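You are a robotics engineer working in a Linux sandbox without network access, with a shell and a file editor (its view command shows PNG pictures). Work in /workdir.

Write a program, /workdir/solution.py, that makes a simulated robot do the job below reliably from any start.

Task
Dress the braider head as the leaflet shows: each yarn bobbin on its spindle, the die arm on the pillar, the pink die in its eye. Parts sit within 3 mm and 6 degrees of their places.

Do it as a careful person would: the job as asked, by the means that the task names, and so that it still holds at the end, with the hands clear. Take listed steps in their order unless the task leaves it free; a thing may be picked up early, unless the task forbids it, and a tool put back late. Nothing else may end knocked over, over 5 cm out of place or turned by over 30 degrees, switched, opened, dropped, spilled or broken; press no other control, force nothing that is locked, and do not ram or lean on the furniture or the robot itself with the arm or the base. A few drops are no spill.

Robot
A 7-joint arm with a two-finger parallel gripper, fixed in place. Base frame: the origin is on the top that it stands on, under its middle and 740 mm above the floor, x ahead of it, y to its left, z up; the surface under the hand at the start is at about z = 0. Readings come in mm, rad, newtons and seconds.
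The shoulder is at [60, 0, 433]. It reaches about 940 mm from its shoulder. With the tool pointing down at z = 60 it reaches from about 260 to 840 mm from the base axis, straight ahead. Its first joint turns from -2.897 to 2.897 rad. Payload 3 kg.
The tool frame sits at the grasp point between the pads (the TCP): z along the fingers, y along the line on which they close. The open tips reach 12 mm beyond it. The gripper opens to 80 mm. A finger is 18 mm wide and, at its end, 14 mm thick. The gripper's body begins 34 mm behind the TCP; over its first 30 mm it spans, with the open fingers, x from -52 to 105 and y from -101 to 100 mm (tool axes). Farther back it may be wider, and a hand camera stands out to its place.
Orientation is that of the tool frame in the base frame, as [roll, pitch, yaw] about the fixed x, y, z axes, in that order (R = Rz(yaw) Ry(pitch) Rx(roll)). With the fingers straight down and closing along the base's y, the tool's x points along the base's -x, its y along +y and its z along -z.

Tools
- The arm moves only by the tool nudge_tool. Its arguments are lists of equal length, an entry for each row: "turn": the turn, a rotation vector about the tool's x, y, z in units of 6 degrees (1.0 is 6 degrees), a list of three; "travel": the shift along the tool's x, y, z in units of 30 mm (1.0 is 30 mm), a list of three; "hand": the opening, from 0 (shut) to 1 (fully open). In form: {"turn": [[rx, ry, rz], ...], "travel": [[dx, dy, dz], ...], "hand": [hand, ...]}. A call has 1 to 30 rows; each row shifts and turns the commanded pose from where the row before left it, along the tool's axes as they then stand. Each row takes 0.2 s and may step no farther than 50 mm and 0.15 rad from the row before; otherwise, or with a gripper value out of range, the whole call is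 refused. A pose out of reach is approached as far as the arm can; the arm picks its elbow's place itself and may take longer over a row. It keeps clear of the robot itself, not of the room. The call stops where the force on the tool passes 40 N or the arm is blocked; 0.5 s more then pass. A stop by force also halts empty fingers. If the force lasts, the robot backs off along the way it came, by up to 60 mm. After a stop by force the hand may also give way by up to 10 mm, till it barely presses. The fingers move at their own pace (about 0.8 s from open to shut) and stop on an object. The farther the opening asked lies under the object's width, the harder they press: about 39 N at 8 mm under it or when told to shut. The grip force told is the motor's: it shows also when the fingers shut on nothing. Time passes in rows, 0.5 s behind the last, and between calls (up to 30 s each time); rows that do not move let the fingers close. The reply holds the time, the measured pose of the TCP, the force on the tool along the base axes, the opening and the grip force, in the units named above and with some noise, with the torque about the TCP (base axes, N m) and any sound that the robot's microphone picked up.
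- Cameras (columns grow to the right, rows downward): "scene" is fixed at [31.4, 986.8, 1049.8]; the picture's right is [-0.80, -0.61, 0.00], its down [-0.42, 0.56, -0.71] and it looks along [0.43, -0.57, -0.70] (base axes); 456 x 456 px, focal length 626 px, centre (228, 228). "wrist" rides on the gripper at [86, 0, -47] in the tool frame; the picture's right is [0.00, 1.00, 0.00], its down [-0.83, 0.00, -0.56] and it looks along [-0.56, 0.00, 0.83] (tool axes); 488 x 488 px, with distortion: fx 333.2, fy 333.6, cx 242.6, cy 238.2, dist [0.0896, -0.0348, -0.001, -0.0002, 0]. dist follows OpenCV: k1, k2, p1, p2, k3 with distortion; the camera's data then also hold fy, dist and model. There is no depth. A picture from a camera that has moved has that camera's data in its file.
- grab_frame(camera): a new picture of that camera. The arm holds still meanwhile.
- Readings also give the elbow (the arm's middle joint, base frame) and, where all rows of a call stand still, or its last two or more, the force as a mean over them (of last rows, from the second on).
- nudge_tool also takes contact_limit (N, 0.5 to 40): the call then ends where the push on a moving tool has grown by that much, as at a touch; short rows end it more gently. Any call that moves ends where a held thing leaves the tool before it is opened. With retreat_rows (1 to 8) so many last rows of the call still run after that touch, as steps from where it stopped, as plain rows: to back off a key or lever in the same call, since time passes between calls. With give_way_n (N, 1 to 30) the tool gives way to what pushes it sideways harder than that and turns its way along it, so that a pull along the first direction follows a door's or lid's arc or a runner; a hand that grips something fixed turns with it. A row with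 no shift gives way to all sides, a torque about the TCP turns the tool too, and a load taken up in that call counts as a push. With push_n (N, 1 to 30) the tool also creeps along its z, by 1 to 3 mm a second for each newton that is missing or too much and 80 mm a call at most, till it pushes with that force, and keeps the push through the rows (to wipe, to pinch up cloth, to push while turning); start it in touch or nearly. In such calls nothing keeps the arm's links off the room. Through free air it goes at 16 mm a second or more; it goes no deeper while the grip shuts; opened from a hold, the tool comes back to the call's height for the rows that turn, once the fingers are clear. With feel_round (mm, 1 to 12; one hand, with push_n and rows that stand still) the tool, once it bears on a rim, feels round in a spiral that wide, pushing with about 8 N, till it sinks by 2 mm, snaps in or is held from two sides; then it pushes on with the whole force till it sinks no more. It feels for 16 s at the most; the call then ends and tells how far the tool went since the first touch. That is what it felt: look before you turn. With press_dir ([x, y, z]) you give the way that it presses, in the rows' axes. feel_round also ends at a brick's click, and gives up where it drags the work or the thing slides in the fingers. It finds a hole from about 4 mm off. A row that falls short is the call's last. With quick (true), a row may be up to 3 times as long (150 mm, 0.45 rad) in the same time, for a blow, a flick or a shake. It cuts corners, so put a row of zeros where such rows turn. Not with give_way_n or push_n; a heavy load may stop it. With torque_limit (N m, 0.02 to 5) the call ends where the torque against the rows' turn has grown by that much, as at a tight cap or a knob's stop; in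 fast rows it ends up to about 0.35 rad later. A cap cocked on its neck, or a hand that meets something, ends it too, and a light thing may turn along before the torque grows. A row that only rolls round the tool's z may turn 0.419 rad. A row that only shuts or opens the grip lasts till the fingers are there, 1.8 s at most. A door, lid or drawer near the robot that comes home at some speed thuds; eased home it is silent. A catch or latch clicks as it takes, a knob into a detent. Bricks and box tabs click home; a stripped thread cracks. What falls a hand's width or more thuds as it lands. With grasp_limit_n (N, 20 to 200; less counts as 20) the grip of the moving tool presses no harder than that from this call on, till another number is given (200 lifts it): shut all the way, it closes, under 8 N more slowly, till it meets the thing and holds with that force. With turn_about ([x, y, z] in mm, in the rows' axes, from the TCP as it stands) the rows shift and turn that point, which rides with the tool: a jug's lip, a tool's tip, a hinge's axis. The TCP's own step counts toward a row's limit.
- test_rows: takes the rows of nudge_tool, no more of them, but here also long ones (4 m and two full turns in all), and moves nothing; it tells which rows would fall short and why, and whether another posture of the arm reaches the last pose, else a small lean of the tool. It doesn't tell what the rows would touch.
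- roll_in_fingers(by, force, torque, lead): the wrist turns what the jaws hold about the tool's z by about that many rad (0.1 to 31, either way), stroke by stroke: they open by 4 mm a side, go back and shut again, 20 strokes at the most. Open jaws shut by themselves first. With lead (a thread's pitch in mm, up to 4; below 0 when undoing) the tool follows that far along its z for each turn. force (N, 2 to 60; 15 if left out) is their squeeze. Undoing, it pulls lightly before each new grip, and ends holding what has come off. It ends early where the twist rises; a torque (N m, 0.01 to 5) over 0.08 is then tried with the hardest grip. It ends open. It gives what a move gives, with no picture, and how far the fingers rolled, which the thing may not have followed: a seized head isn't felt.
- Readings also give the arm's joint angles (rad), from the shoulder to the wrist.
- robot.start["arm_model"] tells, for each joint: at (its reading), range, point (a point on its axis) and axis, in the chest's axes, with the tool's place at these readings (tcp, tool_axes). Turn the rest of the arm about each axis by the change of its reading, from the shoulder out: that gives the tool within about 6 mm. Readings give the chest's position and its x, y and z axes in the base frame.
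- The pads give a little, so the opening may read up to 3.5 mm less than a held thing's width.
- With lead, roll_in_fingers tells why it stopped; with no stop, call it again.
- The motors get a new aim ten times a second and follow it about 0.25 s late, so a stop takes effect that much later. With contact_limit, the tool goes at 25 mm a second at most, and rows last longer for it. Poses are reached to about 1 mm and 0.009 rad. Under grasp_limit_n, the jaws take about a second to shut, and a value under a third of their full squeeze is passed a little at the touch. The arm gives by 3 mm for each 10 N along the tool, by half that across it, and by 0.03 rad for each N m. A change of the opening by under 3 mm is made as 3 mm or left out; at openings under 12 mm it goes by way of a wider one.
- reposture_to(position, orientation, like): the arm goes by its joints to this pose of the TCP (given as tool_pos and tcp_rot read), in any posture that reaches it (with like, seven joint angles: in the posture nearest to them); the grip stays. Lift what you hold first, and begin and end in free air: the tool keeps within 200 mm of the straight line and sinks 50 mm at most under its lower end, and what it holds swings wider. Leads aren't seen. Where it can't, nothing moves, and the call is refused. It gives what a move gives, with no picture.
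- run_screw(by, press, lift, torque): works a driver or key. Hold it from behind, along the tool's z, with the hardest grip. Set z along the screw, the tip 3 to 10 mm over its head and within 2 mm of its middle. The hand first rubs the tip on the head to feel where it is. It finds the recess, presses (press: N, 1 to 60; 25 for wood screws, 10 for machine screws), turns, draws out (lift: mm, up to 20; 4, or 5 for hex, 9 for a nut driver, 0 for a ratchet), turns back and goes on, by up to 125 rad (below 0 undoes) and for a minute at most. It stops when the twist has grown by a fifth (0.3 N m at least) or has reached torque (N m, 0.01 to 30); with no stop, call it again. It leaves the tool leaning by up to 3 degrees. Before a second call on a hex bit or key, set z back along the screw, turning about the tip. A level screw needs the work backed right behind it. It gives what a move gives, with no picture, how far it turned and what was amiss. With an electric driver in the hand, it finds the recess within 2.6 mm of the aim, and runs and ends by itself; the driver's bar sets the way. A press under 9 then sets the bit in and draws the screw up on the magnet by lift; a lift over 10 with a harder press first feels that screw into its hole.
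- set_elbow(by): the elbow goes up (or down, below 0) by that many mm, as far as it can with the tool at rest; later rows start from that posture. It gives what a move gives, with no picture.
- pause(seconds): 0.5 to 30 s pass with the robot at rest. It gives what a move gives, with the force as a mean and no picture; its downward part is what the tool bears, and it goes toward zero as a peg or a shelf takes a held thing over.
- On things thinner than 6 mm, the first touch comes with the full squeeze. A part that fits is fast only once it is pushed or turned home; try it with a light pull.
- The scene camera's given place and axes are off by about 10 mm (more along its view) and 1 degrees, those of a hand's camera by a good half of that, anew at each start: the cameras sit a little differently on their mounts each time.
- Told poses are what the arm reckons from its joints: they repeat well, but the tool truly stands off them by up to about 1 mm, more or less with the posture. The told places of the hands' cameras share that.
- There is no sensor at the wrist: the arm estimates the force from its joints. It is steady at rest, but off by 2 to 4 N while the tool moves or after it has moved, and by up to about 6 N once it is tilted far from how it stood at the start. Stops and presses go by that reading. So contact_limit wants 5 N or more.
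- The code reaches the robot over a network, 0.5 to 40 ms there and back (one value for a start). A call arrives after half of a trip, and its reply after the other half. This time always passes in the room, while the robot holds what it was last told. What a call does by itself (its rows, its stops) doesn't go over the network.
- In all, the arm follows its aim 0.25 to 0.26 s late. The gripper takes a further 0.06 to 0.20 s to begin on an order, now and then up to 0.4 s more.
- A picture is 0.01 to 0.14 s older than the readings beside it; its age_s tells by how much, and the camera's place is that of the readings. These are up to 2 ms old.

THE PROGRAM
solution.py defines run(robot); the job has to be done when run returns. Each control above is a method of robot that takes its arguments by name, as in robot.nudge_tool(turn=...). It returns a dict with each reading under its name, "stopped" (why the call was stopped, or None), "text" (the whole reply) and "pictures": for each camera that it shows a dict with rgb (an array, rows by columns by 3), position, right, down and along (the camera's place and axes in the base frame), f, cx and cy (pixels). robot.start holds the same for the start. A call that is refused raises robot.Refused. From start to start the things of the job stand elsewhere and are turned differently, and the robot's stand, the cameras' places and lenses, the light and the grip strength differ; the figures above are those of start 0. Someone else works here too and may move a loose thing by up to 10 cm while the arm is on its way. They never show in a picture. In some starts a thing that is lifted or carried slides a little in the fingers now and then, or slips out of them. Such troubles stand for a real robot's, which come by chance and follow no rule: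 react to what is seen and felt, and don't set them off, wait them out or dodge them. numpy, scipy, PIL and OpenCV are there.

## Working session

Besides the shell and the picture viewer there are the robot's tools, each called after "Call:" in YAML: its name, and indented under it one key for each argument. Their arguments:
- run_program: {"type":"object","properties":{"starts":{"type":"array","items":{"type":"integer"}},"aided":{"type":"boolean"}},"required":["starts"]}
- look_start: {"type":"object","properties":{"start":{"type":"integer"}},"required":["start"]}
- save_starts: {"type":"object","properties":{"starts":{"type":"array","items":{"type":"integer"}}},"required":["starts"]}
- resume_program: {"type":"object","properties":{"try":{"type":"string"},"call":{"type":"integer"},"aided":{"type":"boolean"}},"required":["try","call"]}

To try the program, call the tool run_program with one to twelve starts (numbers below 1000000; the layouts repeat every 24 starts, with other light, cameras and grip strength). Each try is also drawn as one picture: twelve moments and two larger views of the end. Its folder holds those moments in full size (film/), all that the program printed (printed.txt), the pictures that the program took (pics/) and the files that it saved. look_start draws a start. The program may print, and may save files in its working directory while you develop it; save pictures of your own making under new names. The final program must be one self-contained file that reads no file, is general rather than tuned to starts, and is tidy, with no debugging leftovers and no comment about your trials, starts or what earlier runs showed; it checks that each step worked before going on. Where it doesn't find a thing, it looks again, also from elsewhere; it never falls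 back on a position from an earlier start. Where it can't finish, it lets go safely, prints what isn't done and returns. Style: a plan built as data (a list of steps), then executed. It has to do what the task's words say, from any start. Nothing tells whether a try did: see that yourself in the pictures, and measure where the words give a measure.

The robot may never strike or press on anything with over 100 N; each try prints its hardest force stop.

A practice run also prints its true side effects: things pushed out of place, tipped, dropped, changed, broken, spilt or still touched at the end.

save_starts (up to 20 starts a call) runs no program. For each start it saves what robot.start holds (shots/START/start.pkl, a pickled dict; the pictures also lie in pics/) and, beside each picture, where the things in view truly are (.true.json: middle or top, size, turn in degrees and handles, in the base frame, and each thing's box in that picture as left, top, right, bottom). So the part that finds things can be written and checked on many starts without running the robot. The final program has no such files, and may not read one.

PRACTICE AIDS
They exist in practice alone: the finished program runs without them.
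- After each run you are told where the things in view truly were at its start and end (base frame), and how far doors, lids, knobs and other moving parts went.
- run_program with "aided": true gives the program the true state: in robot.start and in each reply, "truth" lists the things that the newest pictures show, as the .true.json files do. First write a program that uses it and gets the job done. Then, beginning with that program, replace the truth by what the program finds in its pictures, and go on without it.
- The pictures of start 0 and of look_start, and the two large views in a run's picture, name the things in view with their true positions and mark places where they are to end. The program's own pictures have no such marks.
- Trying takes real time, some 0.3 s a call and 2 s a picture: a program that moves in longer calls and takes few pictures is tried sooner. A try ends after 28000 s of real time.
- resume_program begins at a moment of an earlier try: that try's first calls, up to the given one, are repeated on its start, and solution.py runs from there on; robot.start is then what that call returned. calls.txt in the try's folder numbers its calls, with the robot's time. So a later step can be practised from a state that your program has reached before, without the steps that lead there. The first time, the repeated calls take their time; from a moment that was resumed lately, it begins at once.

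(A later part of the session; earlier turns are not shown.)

Call:
run_program:
  starts: [0,2,4,5,6,7,8,9,10,11]
  aided: true

```text
start 0: the program ran to its end; ended at 668 s after 416 calls; force stops 0; side effects: none; picture: runs/011_start0/film.png
truly, at the start (base frame, mm): yarn bobbin middle [905.0, 156.0, 35.0], turned -1.0 degrees; yarn bobbin middle [638.0, 104.0, 35.0], turned 150.0 degrees; yarn bobbin middle [605.0, 218.0, 35.0], turned 27.0 degrees; yarn bobbin middle [725.0, 329.0, 35.0], turned -136.0 degrees; yarn bobbin middle [492.0, 325.0, 35.0], turned -171.0 degrees; yarn bobbin middle [778.0, 147.0, 35.0], turned -34.0 degrees; yarn bobbin middle [592.0, 291.0, 35.0], turned -97.0 degrees; yarn bobbin middle [277.0, 328.0, 35.0], turned -95.0 degrees; die arm middle [309.0, -48.0, 12.0], turned -8.0 degrees; braiding die middle [201.0, 175.0, 14.0], turned 7.0 degrees
truly, at the end (base frame, mm): yarn bobbin middle [492.0, 196.0, 81.0], turned 120.0 degrees; yarn bobbin middle [376.0, 81.0, 81.0], turned -179.0 degrees; yarn bobbin middle [444.0, 81.0, 81.0], turned 17.0 degrees; yarn bobbin middle [444.0, 243.0, 81.0], turned -132.0 degrees; yarn bobbin middle [329.0, 128.0, 81.0], turned -110.0 degrees; yarn bobbin middle [492.0, 129.0, 81.0], turned -30.0 degrees; yarn bobbin middle [377.0, 243.0, 81.0], turned -12.0 degrees; yarn bobbin middle [329.0, 196.0, 81.0], turned -121.0 degrees; die arm middle [410.0, 88.0, 146.0], turned -180.0 degrees; braiding die middle [410.0, 162.0, 144.0], turned -19.0 degrees
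spindle 6: the hand could not be raised
spindle 6: the hand could not be raised
spindle 6: the hand could not be raised
spindle 6: the hand could not be raised
spindle 6: the hand could not be raised
spindle 6: the hand could not be raised
spindle 4: the hand could not be raised
spindle 4: the hand could not be raised
spindle 4: the hand could not be raised
spindle 4: the hand could not be raised
spindle 4: the hand could not be raised
spindle 4: the hand could not be raised
spindle 8: the hand could not be raised
spindle 8: the hand could not be raised
spindle 8: the hand could not be raised
spindle 8: the hand could not be raised
spindle 8: the hand could not be raised
spindle 8: the hand could not be raised
spindle 1: the hand could not be raised
spindle 1: the hand could not be raised
spindle 1: the hand could not be raised
spindle 1: the hand could not be raised
spindle 3: the white bobbin is no longer where it was

start 2: the program ran to its end; ended at 526 s after 322 calls; force stops 0; side effects: none; picture: runs/011_start2/film.png
truly, at the start (base frame, mm): yarn bobbin middle [394.0, -788.0, 35.0], turned -122.0 degrees; yarn bobbin middle [237.0, -599.0, 35.0], turned -10.0 degrees; yarn bobbin middle [426.0, -406.0, 35.0], turned -77.0 degrees; yarn bobbin middle [314.0, -627.0, 35.0], turned -128.0 degrees; yarn bobbin middle [320.0, -18.0, 35.0], turned -61.0 degrees; yarn bobbin middle [189.0, -703.0, 35.0], turned 95.0 degrees; yarn bobbin middle [425.0, -673.0, 35.0], turned -10.0 degrees; yarn bobbin middle [379.0, -232.0, 35.0], turned 24.0 degrees; die arm middle [234.0, -132.0, 12.0], turned -110.0 degrees; braiding die middle [308.0, -254.0, 14.0], turned -51.0 degrees
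truly, at the end (base frame, mm): yarn bobbin middle [295.0, -492.0, 81.0], turned -62.0 degrees; yarn bobbin middle [228.0, -492.0, 81.0], turned 11.0 degrees; yarn bobbin middle [344.0, -377.0, 81.0], turned -33.0 degrees; yarn bobbin middle [343.0, -444.0, 81.0], turned -105.0 degrees; yarn bobbin middle [229.0, -329.0, 81.0], turned -121.0 degrees; yarn bobbin middle [181.0, -376.0, 81.0], turned 97.0 degrees; yarn bobbin middle [181.0, -444.0, 81.0], turned 110.0 degrees; yarn bobbin middle [296.0, -328.0, 81.0], turned -4.0 degrees; die arm middle [188.0, -410.0, 146.0], turned 90.0 degrees; braiding die middle [262.0, -410.0, 144.0], turned -96.0 degrees
spindle 8: the blue bobbin is no longer where it was

start 4: the program ran to its end; ended at 590 s after 358 calls; force stops 0; side effects: none; picture: runs/011_start4/film.png
truly, at the start (base frame, mm): yarn bobbin middle [710.0, 113.0, 35.0], turned 43.0 degrees; yarn bobbin middle [624.0, 308.0, 35.0], turned 157.0 degrees; yarn bobbin middle [231.0, 277.0, 35.0], turned 60.0 degrees; yarn bobbin middle [805.0, 114.0, 35.0], turned 54.0 degrees; yarn bobbin middle [291.0, 124.0, 35.0], turned -149.0 degrees; yarn bobbin middle [675.0, 238.0, 35.0], turned -124.0 degrees; yarn bobbin middle [804.0, 190.0, 35.0], turned 112.0 degrees; yarn bobbin middle [447.0, 322.0, 35.0], turned -22.0 degrees; die arm middle [340.0, 10.0, 12.0], turned -79.0 degrees; braiding die middle [359.0, 152.0, 14.0], turned -161.0 degrees; braider leaflet middle [709.0, -111.0, 133.0], turned -164.0 degrees
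truly, at the end (base frame, mm): yarn bobbin middle [591.0, 195.0, 81.0], turned 60.0 degrees; yarn bobbin middle [544.0, 243.0, 81.0], turned 96.0 degrees; yarn bobbin middle [476.0, 243.0, 81.0], turned 15.0 degrees; yarn bobbin middle [477.0, 81.0, 81.0], turned 55.0 degrees; yarn bobbin middle [429.0, 129.0, 81.0], turned -160.0 degrees; yarn bobbin middle [591.0, 128.0, 81.0], turned -133.0 degrees; yarn bobbin middle [544.0, 81.0, 81.0], turned -154.0 degrees; yarn bobbin middle [429.0, 195.0, 81.0], turned -42.0 degrees; die arm middle [510.0, 89.0, 146.0], turned -180.0 degrees; braiding die middle [509.0, 162.0, 144.0], turned 106.0 degrees; braider leaflet middle [709.0, -111.0, 133.0], turned -164.0 degrees
spindle 1: stopped in row 6: the held thing left the tool; the commanded pose is now the measured one

start 5: the program ran to its end; ended at 526 s after 314 calls; force stops 0; side effects: none; picture: runs/011_start5/film.png
truly, at the start (base frame, mm): yarn bobbin middle [623.0, -377.0, 35.0], turned 132.0 degrees; yarn bobbin middle [619.0, -507.0, 35.0], turned 37.0 degrees; yarn bobbin middle [343.0, -118.0, 35.0], turned 45.0 degrees; yarn bobbin middle [661.0, -450.0, 35.0], turned 17.0 degrees; yarn bobbin middle [266.0, 37.0, 35.0], turned -143.0 degrees; yarn bobbin middle [532.0, -464.0, 35.0], turned -97.0 degrees; yarn bobbin middle [731.0, -437.0, 35.0], turned 43.0 degrees; yarn bobbin middle [386.0, -20.0, 35.0], turned -38.0 degrees; die arm middle [552.0, -143.0, 12.0], turned 35.0 degrees; braiding die middle [275.0, -167.0, 14.0], turned -138.0 degrees
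truly, at the end (base frame, mm): yarn bobbin middle [522.0, -315.0, 81.0], turned 94.0 degrees; yarn bobbin middle [474.0, -363.0, 81.0], turned 47.0 degrees; yarn bobbin middle [473.0, -200.0, 81.0], turned 20.0 degrees; yarn bobbin middle [522.0, -247.0, 81.0], turned 29.0 degrees; yarn bobbin middle [359.0, -248.0, 81.0], turned 152.0 degrees; yarn bobbin middle [359.0, -315.0, 81.0], turned -73.0 degrees; yarn bobbin middle [406.0, -363.0, 81.0], turned 31.0 degrees; yarn bobbin middle [406.0, -201.0, 81.0], turned -48.0 degrees; die arm middle [388.0, -334.0, 146.0], turned 135.0 degrees; braiding die middle [440.0, -281.0, 144.0], turned -71.0 degrees
spindle 2: the red bobbin is no longer where it was

start 6: the program ran to its end; ended at 514 s after 312 calls; force stops 0; side effects: none; picture: runs/011_start6/film.png
truly, at the start (base frame, mm): yarn bobbin middle [599.0, 336.0, 35.0], turned 117.0 degrees; yarn bobbin middle [806.0, 259.0, 35.0], turned 13.0 degrees; yarn bobbin middle [358.0, 76.0, 35.0], turned 1.0 degrees; yarn bobbin middle [836.0, 338.0, 35.0], turned -171.0 degrees; yarn bobbin middle [295.0, 170.0, 35.0], turned 101.0 degrees; yarn bobbin middle [652.0, 154.0, 35.0], turned 135.0 degrees; yarn bobbin middle [707.0, 353.0, 35.0], turned -22.0 degrees; yarn bobbin middle [308.0, 255.0, 35.0], turned -7.0 degrees; die arm middle [390.0, 377.0, 12.0], turned -65.0 degrees; braiding die middle [256.0, 308.0, 14.0], turned -7.0 degrees
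truly, at the end (base frame, mm): yarn bobbin middle [541.0, 246.0, 81.0], turned 117.0 degrees; yarn bobbin middle [542.0, 178.0, 81.0], turned -92.0 degrees; yarn bobbin middle [494.0, 130.0, 81.0], turned -30.0 degrees; yarn bobbin middle [493.0, 293.0, 81.0], turned 129.0 degrees; yarn bobbin middle [379.0, 178.0, 81.0], turned 100.0 degrees; yarn bobbin middle [426.0, 130.0, 81.0], turned 135.0 degrees; yarn bobbin middle [427.0, 293.0, 81.0], turned -7.0 degrees; yarn bobbin middle [379.0, 245.0, 81.0], turned 39.0 degrees; die arm middle [460.0, 138.0, 146.0], turned 180.0 degrees; braiding die middle [460.0, 212.0, 144.0], turned -22.0 degrees; braider leaflet middle [623.0, -108.0, 133.0], turned -174.0 degrees

start 7: the program ran to its end; ended at 607 s after 367 calls; force stops 0; side effects: none; picture: runs/011_start7/film.png
truly, at the start (base frame, mm): yarn bobbin middle [416.0, 428.0, 35.0], turned 130.0 degrees; yarn bobbin middle [846.0, 338.0, 35.0], turned 32.0 degrees; yarn bobbin middle [319.0, 448.0, 35.0], turned 37.0 degrees; yarn bobbin middle [598.0, 200.0, 35.0], turned 92.0 degrees; yarn bobbin middle [34.0, 319.0, 35.0], turned 61.0 degrees; yarn bobbin middle [514.0, 415.0, 35.0], turned -159.0 degrees; yarn bobbin middle [591.0, 434.0, 35.0], turned -66.0 degrees; yarn bobbin middle [219.0, 459.0, 35.0], turned -67.0 degrees; die arm middle [190.0, 336.0, 12.0], turned 62.0 degrees; braiding die middle [243.0, 222.0, 14.0], turned -178.0 degrees
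truly, at the end (base frame, mm): yarn bobbin middle [491.0, 296.0, 81.0], turned -5.0 degrees; yarn bobbin middle [492.0, 229.0, 81.0], turned -133.0 degrees; yarn bobbin middle [376.0, 344.0, 81.0], turned 43.0 degrees; yarn bobbin middle [376.0, 181.0, 81.0], turned 106.0 degrees; yarn bobbin middle [328.0, 229.0, 81.0], turned 0.0 degrees; yarn bobbin middle [443.0, 343.0, 81.0], turned 125.0 degrees; yarn bobbin middle [444.0, 181.0, 81.0], turned -82.0 degrees; yarn bobbin middle [328.0, 296.0, 81.0], turned -98.0 degrees; die arm middle [410.0, 189.0, 146.0], turned -180.0 degrees; braiding die middle [410.0, 263.0, 144.0], turned -127.0 degrees
spindle 8: stopped in row 7: the held thing left the tool; the commanded pose is now the measured one
spindle 5: stopped in row 5: the held thing left the tool; the commanded pose is now the measured one
spindle 5: stopped in row 6: the held thing left the tool; the commanded pose is now the measured one

start 8: the program ran to its end; ended at 592 s after 354 calls; force stops 0; side effects: none; picture: runs/011_start8/film.png
truly, at the start (base frame, mm): yarn bobbin middle [809.0, -394.0, 35.0], turned -159.0 degrees; yarn bobbin middle [630.0, -173.0, 35.0], turned 117.0 degrees; yarn bobbin middle [348.0, -31.0, 35.0], turned 101.0 degrees; yarn bobbin middle [743.0, -514.0, 35.0], turned 73.0 degrees; yarn bobbin middle [311.0, 153.0, 35.0], turned 128.0 degrees; yarn bobbin middle [438.0, -357.0, 35.0], turned -106.0 degrees; yarn bobbin middle [746.0, -317.0, 35.0], turned 133.0 degrees; yarn bobbin middle [274.0, 52.0, 35.0], turned 75.0 degrees; die arm middle [151.0, -200.0, 12.0], turned -30.0 degrees; braiding die middle [255.0, 107.0, 14.0], turned 138.0 degrees; braider leaflet middle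 [300.0, -601.0, 133.0], turned 132.0 degrees
truly, at the end (base frame, mm): yarn bobbin middle [485.0, -209.0, 81.0], turned -84.0 degrees; yarn bobbin middle [486.0, -141.0, 81.0], turned 118.0 degrees; yarn bobbin middle [438.0, -95.0, 81.0], turned 89.0 degrees; yarn bobbin middle [438.0, -257.0, 81.0], turned -78.0 degrees; yarn bobbin middle [323.0, -142.0, 81.0], turned 68.0 degrees; yarn bobbin middle [323.0, -210.0, 81.0], turned -75.0 degrees; yarn bobbin middle [370.0, -256.0, 81.0], turned -152.0 degrees; yarn bobbin middle [370.0, -93.0, 81.0], turned 29.0 degrees; die arm middle [352.0, -227.0, 146.0], turned 135.0 degrees; braiding die middle [404.0, -175.0, 144.0], turned 138.0 degrees
spindle 4: the blue bobbin is no longer where it was

start 9: the program ran to its end; ended at 597 s after 369 calls; force stops 0; side effects: none; picture: runs/011_start9/film.png
truly, at the start (base frame, mm): yarn bobbin middle [496.0, 135.0, 35.0], turned 144.0 degrees; yarn bobbin middle [595.0, 103.0, 35.0], turned 62.0 degrees; yarn bobbin middle [325.0, -3.0, 35.0], turned -80.0 degrees; yarn bobbin middle [914.0, 116.0, 35.0], turned -175.0 degrees; yarn bobbin middle [251.0, 118.0, 35.0], turned 152.0 degrees; yarn bobbin middle [807.0, -49.0, 35.0], turned -165.0 degrees; yarn bobbin middle [705.0, 34.0, 35.0], turned -130.0 degrees; yarn bobbin middle [314.0, -99.0, 35.0], turned -67.0 degrees; die arm middle [229.0, -153.0, 12.0], turned 12.0 degrees; braiding die middle [360.0, 122.0, 14.0], turned -16.0 degrees
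truly, at the end (base frame, mm): yarn bobbin middle [591.0, -4.0, 81.0], turned 128.0 degrees; yarn bobbin middle [544.0, 43.0, 81.0], turned 107.0 degrees; yarn bobbin middle [476.0, 44.0, 81.0], turned -79.0 degrees; yarn bobbin middle [591.0, -72.0, 81.0], turned -80.0 degrees; yarn bobbin middle [429.0, -72.0, 81.0], turned 33.0 degrees; yarn bobbin middle [477.0, -119.0, 81.0], turned -176.0 degrees; yarn bobbin middle [544.0, -119.0, 81.0], turned -156.0 degrees; yarn bobbin middle [428.0, -4.0, 81.0], turned -50.0 degrees; die arm middle [510.0, -112.0, 146.0], turned -180.0 degrees; braiding die middle [510.0, -38.0, 144.0], turned -3.0 degrees; braider leaflet middle [663.0, -352.0, 133.0], turned 177.0 degrees

start 10: the program ran to its end; ended at 597 s after 346 calls; force stops 0; side effects: none; picture: runs/011_start10/film.png
truly, at the start (base frame, mm): yarn bobbin middle [705.0, -349.0, 35.0], turned 124.0 degrees; yarn bobbin middle [612.0, -219.0, 35.0], turned -169.0 degrees; yarn bobbin middle [167.0, -272.0, 35.0], turned 47.0 degrees; yarn bobbin middle [679.0, -250.0, 35.0], turned -104.0 degrees; yarn bobbin middle [482.0, -30.0, 35.0], turned 3.0 degrees; yarn bobbin middle [430.0, -393.0, 35.0], turned -25.0 degrees; yarn bobbin middle [786.0, -348.0, 35.0], turned 42.0 degrees; yarn bobbin middle [345.0, 103.0, 35.0], turned 109.0 degrees; die arm middle [244.0, 46.0, 12.0], turned -106.0 degrees; braiding die middle [243.0, 196.0, 14.0], turned 128.0 degrees
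truly, at the end (base frame, mm): yarn bobbin middle [521.0, -245.0, 81.0], turned 124.0 degrees; yarn bobbin middle [521.0, -178.0, 81.0], turned 128.0 degrees; yarn bobbin middle [406.0, -292.0, 81.0], turned 107.0 degrees; yarn bobbin middle [473.0, -292.0, 81.0], turned -160.0 degrees; yarn bobbin middle [359.0, -177.0, 81.0], turned 18.0 degrees; yarn bobbin middle [358.0, -244.0, 81.0], turned 157.0 degrees; yarn bobbin middle [474.0, -130.0, 81.0], turned 176.0 degrees; yarn bobbin middle [407.0, -129.0, 81.0], turned 64.0 degrees; die arm middle [388.0, -263.0, 146.0], turned 135.0 degrees; braiding die middle [439.0, -211.0, 144.0], turned 99.0 degrees; braider leaflet middle [304.0, -536.0, 133.0], turned 135.0 degrees
pillar: the arm fell short of its aim

start 11: the program ran to its end; ended at 558 s after 336 calls; force stops 0; side effects: none; picture: runs/011_start11/film.png
truly, at the start (base frame, mm): yarn bobbin middle [850.0, 314.0, 35.0], turned -16.0 degrees; yarn bobbin middle [750.0, 290.0, 35.0], turned 92.0 degrees; yarn bobbin middle [250.0, 312.0, 35.0], turned -67.0 degrees; yarn bobbin middle [620.0, 302.0, 35.0], turned 11.0 degrees; yarn bobbin middle [447.0, 325.0, 35.0], turned -160.0 degrees; yarn bobbin middle [680.0, 228.0, 35.0], turned 73.0 degrees; yarn bobbin middle [683.0, 129.0, 35.0], turned 41.0 degrees; yarn bobbin middle [297.0, 220.0, 35.0], turned 115.0 degrees; die arm middle [288.0, -2.0, 12.0], turned -81.0 degrees; braiding die middle [326.0, 295.0, 14.0], turned 145.0 degrees
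truly, at the end (base frame, mm): yarn bobbin middle [591.0, 196.0, 81.0], turned -120.0 degrees; yarn bobbin middle [592.0, 128.0, 81.0], turned 79.0 degrees; yarn bobbin middle [476.0, 243.0, 81.0], turned -98.0 degrees; yarn bobbin middle [544.0, 243.0, 81.0], turned -45.0 degrees; yarn bobbin middle [429.0, 129.0, 81.0], turned 175.0 degrees; yarn bobbin middle [477.0, 81.0, 81.0], turned 59.0 degrees; yarn bobbin middle [544.0, 81.0, 81.0], turned 141.0 degrees; yarn bobbin middle [429.0, 195.0, 81.0], turned 95.0 degrees; die arm middle [510.0, 88.0, 146.0], turned 180.0 degrees; braiding die middle [510.0, 162.0, 144.0], turned 156.0 degrees
spindle 8: stopped in row 6: the held thing left the tool; the commanded pose is now the measured one
spindle 8: the blue bobbin is no longer where it was
```

```bash
cd /workdir; grep -B5 -A3 -m1 SETBACK runs/011_start0/log.txt | cut -c1-330; echo; grep -B7 -m1 SETBACK runs/011_start10/log.txt | cut -c1-300; for s in 4 7 11; do echo == $s; grep -B6 -A14 "SETBACK.*held thing" runs/011_start$s/log.txt | grep -E "left the tool|noticed|o 3[0-9]|o 2[0-9]" | grep -v SETB | sed -E "s/ q \[[^]]*\]//; s/ +/ /g" | cut -c1-210; done
```

```text
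    77 nudge 7  t=136 [329.1 127.9 161.9] F [ 0.1 -1.  -0.1] o 57.4 0.0 q [ 1.2  0.5 -1.   2.6 -2.1 -0.5  0.9]  
  picture 20
  fit q=0.82 moved [0.4 0.4 0.2] red bobbin [329.2 128.4  80.7] tilt 0.0 ERR [ 0.2  0.4 -0.3] truetilt 0 trueyaw -110.0
STEP Step(part='red bobbin', place='spindle 6')
    79 nudge 10  t=137 [341.4 134.  247.8] F [ 0.8  0.3 -0.2] o 57.4 0.0 q [ 1.3  0.2 -0.9  2.5 -2.8 -0.6  1.7]  ['out of reach, approached as far as the arm can: row 4 (row 4: joint 5, 6 at its end (1 is at the shoulder); short by 9.0 mm and 0.017 rad)']
SETBACK in attempt the hand could not be raised
RECOVER
    80 nudge 7  t=138 [341.  133.7 250.3] F [ 0.7  0.5 -0.6] o 57.4 0.0 q [ 1.3  0.2 -0.9  2.5 -2.9 -0.6  1.7]  ['out of reach, approached as far as the arm can: row 1 (row 1: joint 5, 6 at its end (1 is at the shoulder); short by 14.0 mm and 0.0 rad)']
SETBACK in recover the hand could not be raised

    268 nudge 14 {'contact_limit': 10} t=462 [315.4  25.8  15. ] F [-0.9 -0.1  0.7] o 53.8 0.0 q [-0.1  0.7  0.2  2.8  0.5 -0.2 -0.1]  
    269 nudge 1  t=464 [315.5  25.8  14.9] F [-0.5  0.2  1.3] o 31.9 24.4 q [-0.1  0.7  0.2  2.8  0.5 -0.2 -0.1]  
    270 nudge 2  t=465 [315.4  25.8  15. ] F [-0.4  0.4  0.3] o 31.9 24.3 q [-0.1  0.7  0.2  2.8  0.5 -0.2 -0.1]  
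  picture 58
  fit q=0.81 moved [-0.4  0.1 -0.1] die arm [243.5  46.5  11.8] tilt 0.8 yaw 163.9 ERR [-0.5  0.5 -0.2] truetilt 0 trueyaw -106.0
    272 nudge 30  t=473 [315.3  26.1 537.2] F [-1.7 -0.6 -1.1] o 31.9 23.5 q [-2.2  1.1  2.6  2.5 -0.3  1.8  0.9]  
    273 nudge 30  t=478 [312.1  -2.9 193.4] F [-0.7 -1.1 -0.5] o 31.9 23.8 q [-2.2  0.4  1.9  3.  -0.8  0.6  0.9]  ["out of reach, approached as far as the arm can: row 24 (row 24: the arm would meet the robot's body; short by 5.0 mm and 0.035 rad)"]
SETBACK in attempt the arm fell short of its aim
== 4
 159 nudge 1 t=268 [675.7 238.6 56.6] F [-0.2 2.4 -0.4] o 34.6 39.6 
 160 nudge 2 t=269 [675.7 238.6 56.6] F [-0.2 2.3 -0.3] o 34.6 39.8 
 162 nudge 17 t=271 [674.2 232.2 136.1] F [-1.4 2.7 -1.1] o 0.0 19.7 stopped in row 6: the held thing left the tool; the commanded pose is now the measured one 
 163 nudge 1 t=272 [674.3 232. 136.1] F [-1. 2.5 -1. ] o 22.0 0.0 
 164 nudge 2 t=273 [674.3 232. 136.1] F [-1.1 2.7 -1. ] o 22.0 0.0 
 165 nudge 8 t=275 [674.5 232.2 334.9] F [-0.4 1.1 -1.5] o 22.0 0.1 
 noticed ['white[448, 322, 35]', 'white[624, 307, 35]', 'white[805, 112, 35]', 'die[359, 153, 14]', 'die a[341, 10, 8]', 'white[675, 232, 35]']
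== 7
 139 nudge 1 t=240 [591.7 432.9 56.3] F [-0.2 1.4 1.3] o 34.2 44.2 
 140 nudge 2 t=241 [591.7 432.9 56.3] F [-0.2 1.3 1.1] o 34.2 43.6 
 142 nudge 17 t=243 [589.7 419.3 138.8] F [-0.5 2.6 -0.3] o 0.0 32.1 stopped in row 7: the held thing left the tool; the commanded pose is now the measured one 
 143 nudge 1 t=244 [589.8 419.1 138.8] F [ 0. 2. -0.1] o 22.0 0.1 
 144 nudge 2 t=245 [589.8 419. 138.7] F [ 0.1 2. -0.2] o 22.0 0.1 
 145 nudge 8 t=247 [588.8 419. 334.9] F [-0.4 1.1 -2.9] o 22.0 0.1 
 noticed ['white[514, 415, 35]', 'white[599, 200, 35]', 'die a[191, 336, 8]', 'die[243, 223, 14]', 'white[220, 459, 35]', 'white[846, 338, 35]', 'blue [593, 434, 35]']
 232 nudge 1 t=387 [514.1 415.3 56.8] F [-0.2 0.5 0.6] o 34.6 43.4 
 233 nudge 2 t=388 [514.1 415.3 56.8] F [-0.1 0.5 0.7] o 34.6 44.0 
 235 nudge 17 t=389 [513.4 415.2 124.3] F [ 0.1 0.8 -2.9] o 0.0 31.2 stopped in row 5: the held thing left the tool; the commanded pose is now the measured one 
 236 nudge 1 t=390 [513.5 415.2 124.2] F [ 0.3 1. -2.6] o 22.0 0.0 
 237 nudge 2 t=391 [513.5 415.2 124.2] F [ 0.3 1. -2.7] o 22.0 0.0 
 238 nudge 9 t=394 [513.1 414.2 334.9] F [ 0.4 1. -3.4] o 22.0 0.1 
 noticed ['die a[191, 336, 8]', 'die[243, 223, 14]', 'white[846, 338, 35]', 'white[514, 416, 35]']
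 252 nudge 1 t=417 [514. 416.1 55.6] F [ 0.5 1.2 -0.4] o 34.2 44.8 
 253 nudge 2 t=418 [514. 416.1 55.6] F [ 0.6 1.2 -0.3] o 34.2 44.4 
 255 nudge 17 t=420 [511.4 414.8 136.6] F [-0.6 1.7 -2.2] o 0.0 33.9 stopped in row 6: the held thing left the tool; the commanded pose is now the measured one 
 256 nudge 1 t=421 [511.5 414.9 136.8] F [-0.6 0.8 -1.3] o 22.0 0.1 
 257 nudge 2 t=422 [511.5 414.8 136.7] F [-0.7 0.8 -1.2] o 22.0 0.1 
 258 nudge 8 t=424 [510.4 414.7 335.1] F [-0.5 1.2 -2.1] o 22.0 0.1 
 noticed ['die a[191, 336, 8]', 'die[243, 223, 14]', 'white[846, 338, 35]', 'white[510, 411, 35]']
== 11
 139 nudge 1 t=234 [682.7 129. 56. ] F [ 2.3 0.6 -0.8] o 34.6 30.9 
 140 nudge 2 t=235 [682.7 129. 56. ] F [ 2.3 0.6 -1.1] o 34.6 30.7 
 142 nudge 22 t=237 [681.5 128.3 130.8] F [ 1.8 0.9 -0.7] o 0.0 23.9 stopped in row 6: the held thing left the tool; the commanded pose is now the measured one 
 143 nudge 1 t=238 [681.6 128.1 130.9] F [ 1.7 0.8 -0.6] o 22.0 0.2 
 144 nudge 2 t=239 [681.6 128.1 130.8] F [ 1.8 1. -0.6] o 22.0 0.1 
 145 nudge 9 t=241 [681.4 127.5 335.1] F [ 3.1 2.7 -1.4] o 22.0 0.0 
 noticed ['white[680, 228, 35]', 'white[619, 302, 35]', 'white[749, 290, 35]', 'die[325, 294, 14]', 'white[296, 220, 35]', 'die a[288, -2, 8]', 'blue [689, 123, 35]']
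```

```bash
cd /workdir; ls; wc -l src/*; cat dev/build.sh; cat src/10_geometry*; cat src/20_models*
```

```text
__pycache__
dev
pics
runs
shots
solution.py
src
start0
  180 src/10_geometry.py
   78 src/20_models.py
  350 src/30_vision.py
  150 src/40_robot.py
  159 src/50_planning.py
  431 src/60_job.py
 1348 total
#!/bin/bash
# build.sh [final | extra.py]
cd /workdir
if [ "$1" = final ]; then cat src/*.py > solution.py; else
cat src/*.py > solution.py
python3 - "$1" <<'P'
import sys
h=open('dev/harness.py').read()
if sys.argv[1]: h=h.replace('#EXTRA',open(sys.argv[1]).read())
open('solution.py','a').write(h)
P
fi
python3 -m py_compile solution.py && wc -l solution.py
"""Dress the braider head: eight yarn bobbins, the die arm and the die.

Lengths are in mm and angles in rad; a pose is a 4 x 4 matrix in the base frame.
PLAN lists the leaflet's steps, and run() carries them out.
"""
from collections import namedtuple
from contextlib import suppress
from itertools import permutations, product

import cv2
import numpy as np
from numpy.linalg import inv, norm
from scipy import ndimage
from scipy.spatial.transform import Rotation

# ---------------------------------------------------------------- the plan

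Step = namedtuple("Step", "part place")

# Spindles are counted clockwise from the pillar, seen from above.
PLAN = [
    Step("red bobbin", "spindle 2"),
    Step("red bobbin", "spindle 6"),
    Step("blue bobbin", "spindle 4"),
    Step("blue bobbin", "spindle 8"),
    Step("white bobbin", "spindle 1"),
    Step("white bobbin", "spindle 3"),
    Step("white bobbin", "spindle 5"),
    Step("white bobbin", "spindle 7"),
    Step("die arm", "pillar"),
    Step("die", "eye"),
]


class Setback(Exception):
    """Something did not go as it should; the step may be tried again."""


# ---------------------------------------------------------------- geometry

UP = np.array([0.0, 0.0, 1.0])


def frame(position=(0, 0, 0), turn=(0, 0, 0)):
    """The pose with this position and rotation vector."""
    pose = np.eye(4)
    pose[:3, :3] = Rotation.from_rotvec(turn).as_matrix()
    pose[:3, 3] = position
    return pose


def turn_of(pose):
    return Rotation.from_matrix(pose[:3, :3]).as_rotvec()


def mapped(pose, points):
    return np.asarray(points, float) @ pose[:3, :3].T + pose[:3, 3]


def shifted(pose, by):
    return frame(by) @ pose


def unit(vectors):
    return vectors / np.maximum(norm(vectors, axis=-1, keepdims=True), 1e-9)


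def radial(angles):
    return np.stack([np.cos(angles), np.sin(angles), np.zeros_like(angles)], -1)


def bearing(vector):
    return np.arctan2(vector[..., 1], vector[..., 0])


def wrapped(angle, middle=0.0):
    return (angle - middle + np.pi) % (2 * np.pi) - np.pi + middle


def spaced(low, high, gap):
    return np.linspace(low, high, max(2, int(np.ceil(abs(high - low) / gap)) + 1))


def hand_pose(position, yaw, tilt=0.0):
    """Fingers down and camera looking toward yaw; tilt swings the fingers that way too."""
    return frame(position, yaw * UP) @ frame(turn=(0, np.pi - tilt, 0))


def yaw_of(hand):
    return bearing(hand[:3, 1]) - np.pi / 2


def tilt_of(hand):
    return np.arctan2(-hand[2, 0], -hand[2, 2])


def between(start, end, share):
    """The pose that share of the straight way from start to end."""
    pose = start @ frame(turn=share * turn_of(inv(start) @ end))
    pose[:3, 3] = (1 - share) * start[:3, 3] + share * end[:3, 3]
    return pose


class Solid(namedtuple("Solid", "pose half round")):
    """A box, or a cylinder about its own z, with half its size along each axis."""

    def moved(self, pose):
        return self._replace(pose=pose @ self.pose)

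    def rims(self, gap):
        """Points along its sharp edges, with the normals of the two faces that meet there."""
        found = []
        if self.round:
            out = radial(spaced(0, 2 * np.pi, min(gap / self.half[0], 0.4))[1:])
            for end in (UP, -UP):
                found.append(((out + end) * self.half, np.tile(end, (len(out), 1)), out))
        else:
            for axis, one, two in product(range(3), (1, -1), (1, -1)):
                along, first, second = np.roll(np.eye(3), axis, 1) * [[1], [one], [two]]
                share = spaced(-1, 1, gap / self.half[axis])[:, None]
                found.append(((share * along + first + second) * self.half,
                              np.tile(first, (len(share), 1)), np.tile(second, (len(share), 1))))
        points, first, second = map(np.vstack, zip(*found))
        return mapped(self.pose, points), first @ self.pose[:3, :3].T, second @ self.pose[:3, :3].T

    def skin(self, gap):
        """Points all over its surface."""
        grid = np.array(list(product(*[spaced(-1, 1, gap / half) for half in self.half])))
        grid = grid[abs(grid).max(1) > 0.999]
        if self.round:
            grid[:, :2] = unit(grid[:, :2]) * abs(grid[:, :2]).max(1, keepdims=True)
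        return mapped(self.pose, grid * self.half)

    def edges(self, eye, gap):
        """Its edges as seen from the eye: points, tangents and the way toward the darker side."""
        points, first, second = self.rims(gap)
        faces_first = ((eye - points) * first).sum(1) > 0
        faces_second = ((eye - points) * second).sum(1) > 0
        outline = faces_first != faces_second
        lit = (first - second)[:, 2:]
        crease = faces_first & faces_second & (abs(lit[:, 0]) > 0.5)
        outward = np.where(outline[:, None], first + second, (second - first) * np.sign(lit))
        keep = outline | crease
        found = [(points[keep], np.cross(first, second)[keep], outward[keep])]
        local = mapped(inv(self.pose), eye)
        if self.round and norm(local[:2]) > self.half[0]:
            along = spaced(-self.half[2], self.half[2], gap)[1:-1, None] * UP
            for side in (1, -1):
                out = radial(bearing(local) + side * np.arccos(self.half[0] / norm(local[:2])))
                found.append((mapped(self.pose, out * self.half[0] + along),
                              np.tile(self.pose[:3, 2], (len(along), 1)),
                              np.tile(self.pose[:3, :3] @ out, (len(along), 1))))
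        return [np.vstack(column) for column in zip(*found)]

    def hides(self, eye, points, margin=0.0):
        """Whether it lies between the eye and each of the points."""
        back = inv(self.pose)
        start = mapped(back, eye)
        ray = mapped(back, points) - start + 1e-9
        half = self.half + margin
        one, two = (-half - start) / ray, (half - start) / ray
        near, far = np.minimum(one, two).max(1), np.maximum(one, two).min(1)
        if self.round:
            a, b = (ray[:, :2] ** 2).sum(1), ray[:, :2] @ start[:2]
            root = np.sqrt(np.maximum(b * b - a * (start[:2] @ start[:2] - half[0] ** 2), 0))
            near, far = np.maximum(near, (-b - root) / a), np.minimum(far, (-b + root) / a)
        return (near < far) & (near < 1) & (far > 0)


def box(x, y, z):
    spans = np.array([sorted(x), sorted(y), sorted(z)], float)
    return Solid(frame(spans.mean(1)), (spans[:, 1] - spans[:, 0]) / 2, False)


def cylinder(radius, low, high, at=(0, 0)):
    return Solid(frame((at[0], at[1], (low + high) / 2)), np.array([radius, radius, (high - low) / 2]), True)


def moved(solids, pose):
    return [solid.moved(pose) for solid in solids]


# ---------------------------------------------------------------- what things look like

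# The head's frame: origin on the bench under its middle, x toward the pillar.
RING, PLATE_TOP, CARRIER_TOP, SPINDLE_TOP = 88.0, 36.5, 46.0, 124.0
PILLAR, COLLAR_TOP, PEG_TOP = 148.0, 136.0, 166.0
SPINDLE_ANGLES = -np.pi / 8 - np.arange(8) * np.pi / 4
SPINDLES = RING * radial(SPINDLE_ANGLES)
CARRIERS = [cylinder(19, PLATE_TOP, CARRIER_TOP, at) for at in SPINDLES]
HEAD = CARRIERS + [
    cylinder(120, 0, PLATE_TOP - 0.5),
    box((-16, 16), (-141, 141), (0, 13)),
    box((100, 176), (-38, 38), (0, 14)),
    cylinder(16, 0, COLLAR_TOP, (PILLAR, 0)),
    box((PILLAR - 7, PILLAR + 7), (-7, 7), (COLLAR_TOP, PEG_TOP)),
    *[cylinder(4, CARRIER_TOP, SPINDLE_TOP, at) for at in SPINDLES],
    *[cylinder(4.5, CARRIER_TOP, 93, at) for at in SPINDLES - 25 * radial(SPINDLE_ANGLES + 0.7)],
]

# The leaflet's frame: origin at the middle of its lower edge, x to its right, y behind it.
SHEET = frame(turn=(np.radians(62), 0, 0))
LEAFLET = [box((-216, 216), (back - 14, 200), (0, 1.88 * back + 4)) for back in range(10, 141, 10)]

STAND = [box((-230, 148), (-135, 218), (0, 102)), cylinder(112, 0, 520, (40, 0))]

HAND = [
    box((-21, 21), (-102, 102), (-110, -33)),
    box((-53, -20), (-18, 18), (-82, -43)),
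    box((75, 111), (-16, 16), (-80, -44)),
    box((20, 85), (-14, 14), (-100, -66)),
    cylinder(46, -200, -110),
    box((-25, 25), (-89, 0), (-151, -112)),
]


def fingers(opening):
    """Both fingers in the tool frame."""
    return [box((-10, 10), (side * opening / 2, side * (opening / 2 + thickness)), span)
            for side in (1, -1) for thickness, span in ((14.5, (-8, 12)), (21, (-20, -8)), (27, (-34, -20)))]


# A part's frame has its origin at the middle of its foot (for the arm: under the socket, x to the eye).
# A grip: where the TCP goes, the way the jaws close (None: any way across the part's z), the width between
# the pads, the height in the part that the fingertips must stay over, and whether it serves to seat the part.
Grip = namedtuple("Grip", "point closing width floor seats")
# A kind's tint is a mix of red, green and blue in which it stands out.
Kind = namedtuple("Kind", "name solids holes grips tint")

BOBBIN_TINTS = {"red bobbin": (1, -1, 0), "blue bobbin": (-1, 0, 1), "white bobbin": (0.33, 0.33, 0.33)}
KINDS = {name: Kind(name, [cylinder(16.7, 2, 68), cylinder(18, 0.3, 3), cylinder(18, 67, 70)], [cylinder(4.8, 0, 69)],
                    [Grip((0, 0, 56), None, 35, 0, True), Grip((0, 0, 35), (0, 0, 1), 70, 0, False)], tint)
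         for name, tint in BOBBIN_TINTS.items()}
KINDS["die arm"] = Kind(
    "die arm",
    [box((-16, 16), (-16, 16), (0, 24)), box((15, 136), (-10, 10), (0, 12)), cylinder(17, 0, 12, (PILLAR, 0))],
    [box((-7.6, 7.6), (-7.6, 7.6), (0, 24)), cylinder(8.4, 0, 12, (PILLAR, 0))],
    [Grip((0, 0, 12), (0, 1, 0), 32, 0, True), Grip((0, 0, 12), (1, 0, 0), 32, 12, True),
     *[Grip((along, 0, 6), (0, 1, 0), 20, 0, False) for along in (35, 60, 85, 115)]],
    (0.4, 1, -1.4))
KINDS["die"] = Kind("die", [cylinder(12, 14, 28), cylinder(7.7, 0, 15)], [],
                    [Grip((0, 0, 24), None, 24, 14, True)], (0.9, -2, 1.1))


class Part:
    """A loose thing of the job, and where it is believed to be."""

    def __init__(self, kind, pose):
        self.kind, self.pose = kind, pose
        self.place = None

    @property
    def solids(self):
        return moved(self.kind.solids, self.pose)

    @property
    def middle(self):
        return np.mean([solid.pose[:3, 3] for solid in self.solids], 0)
```

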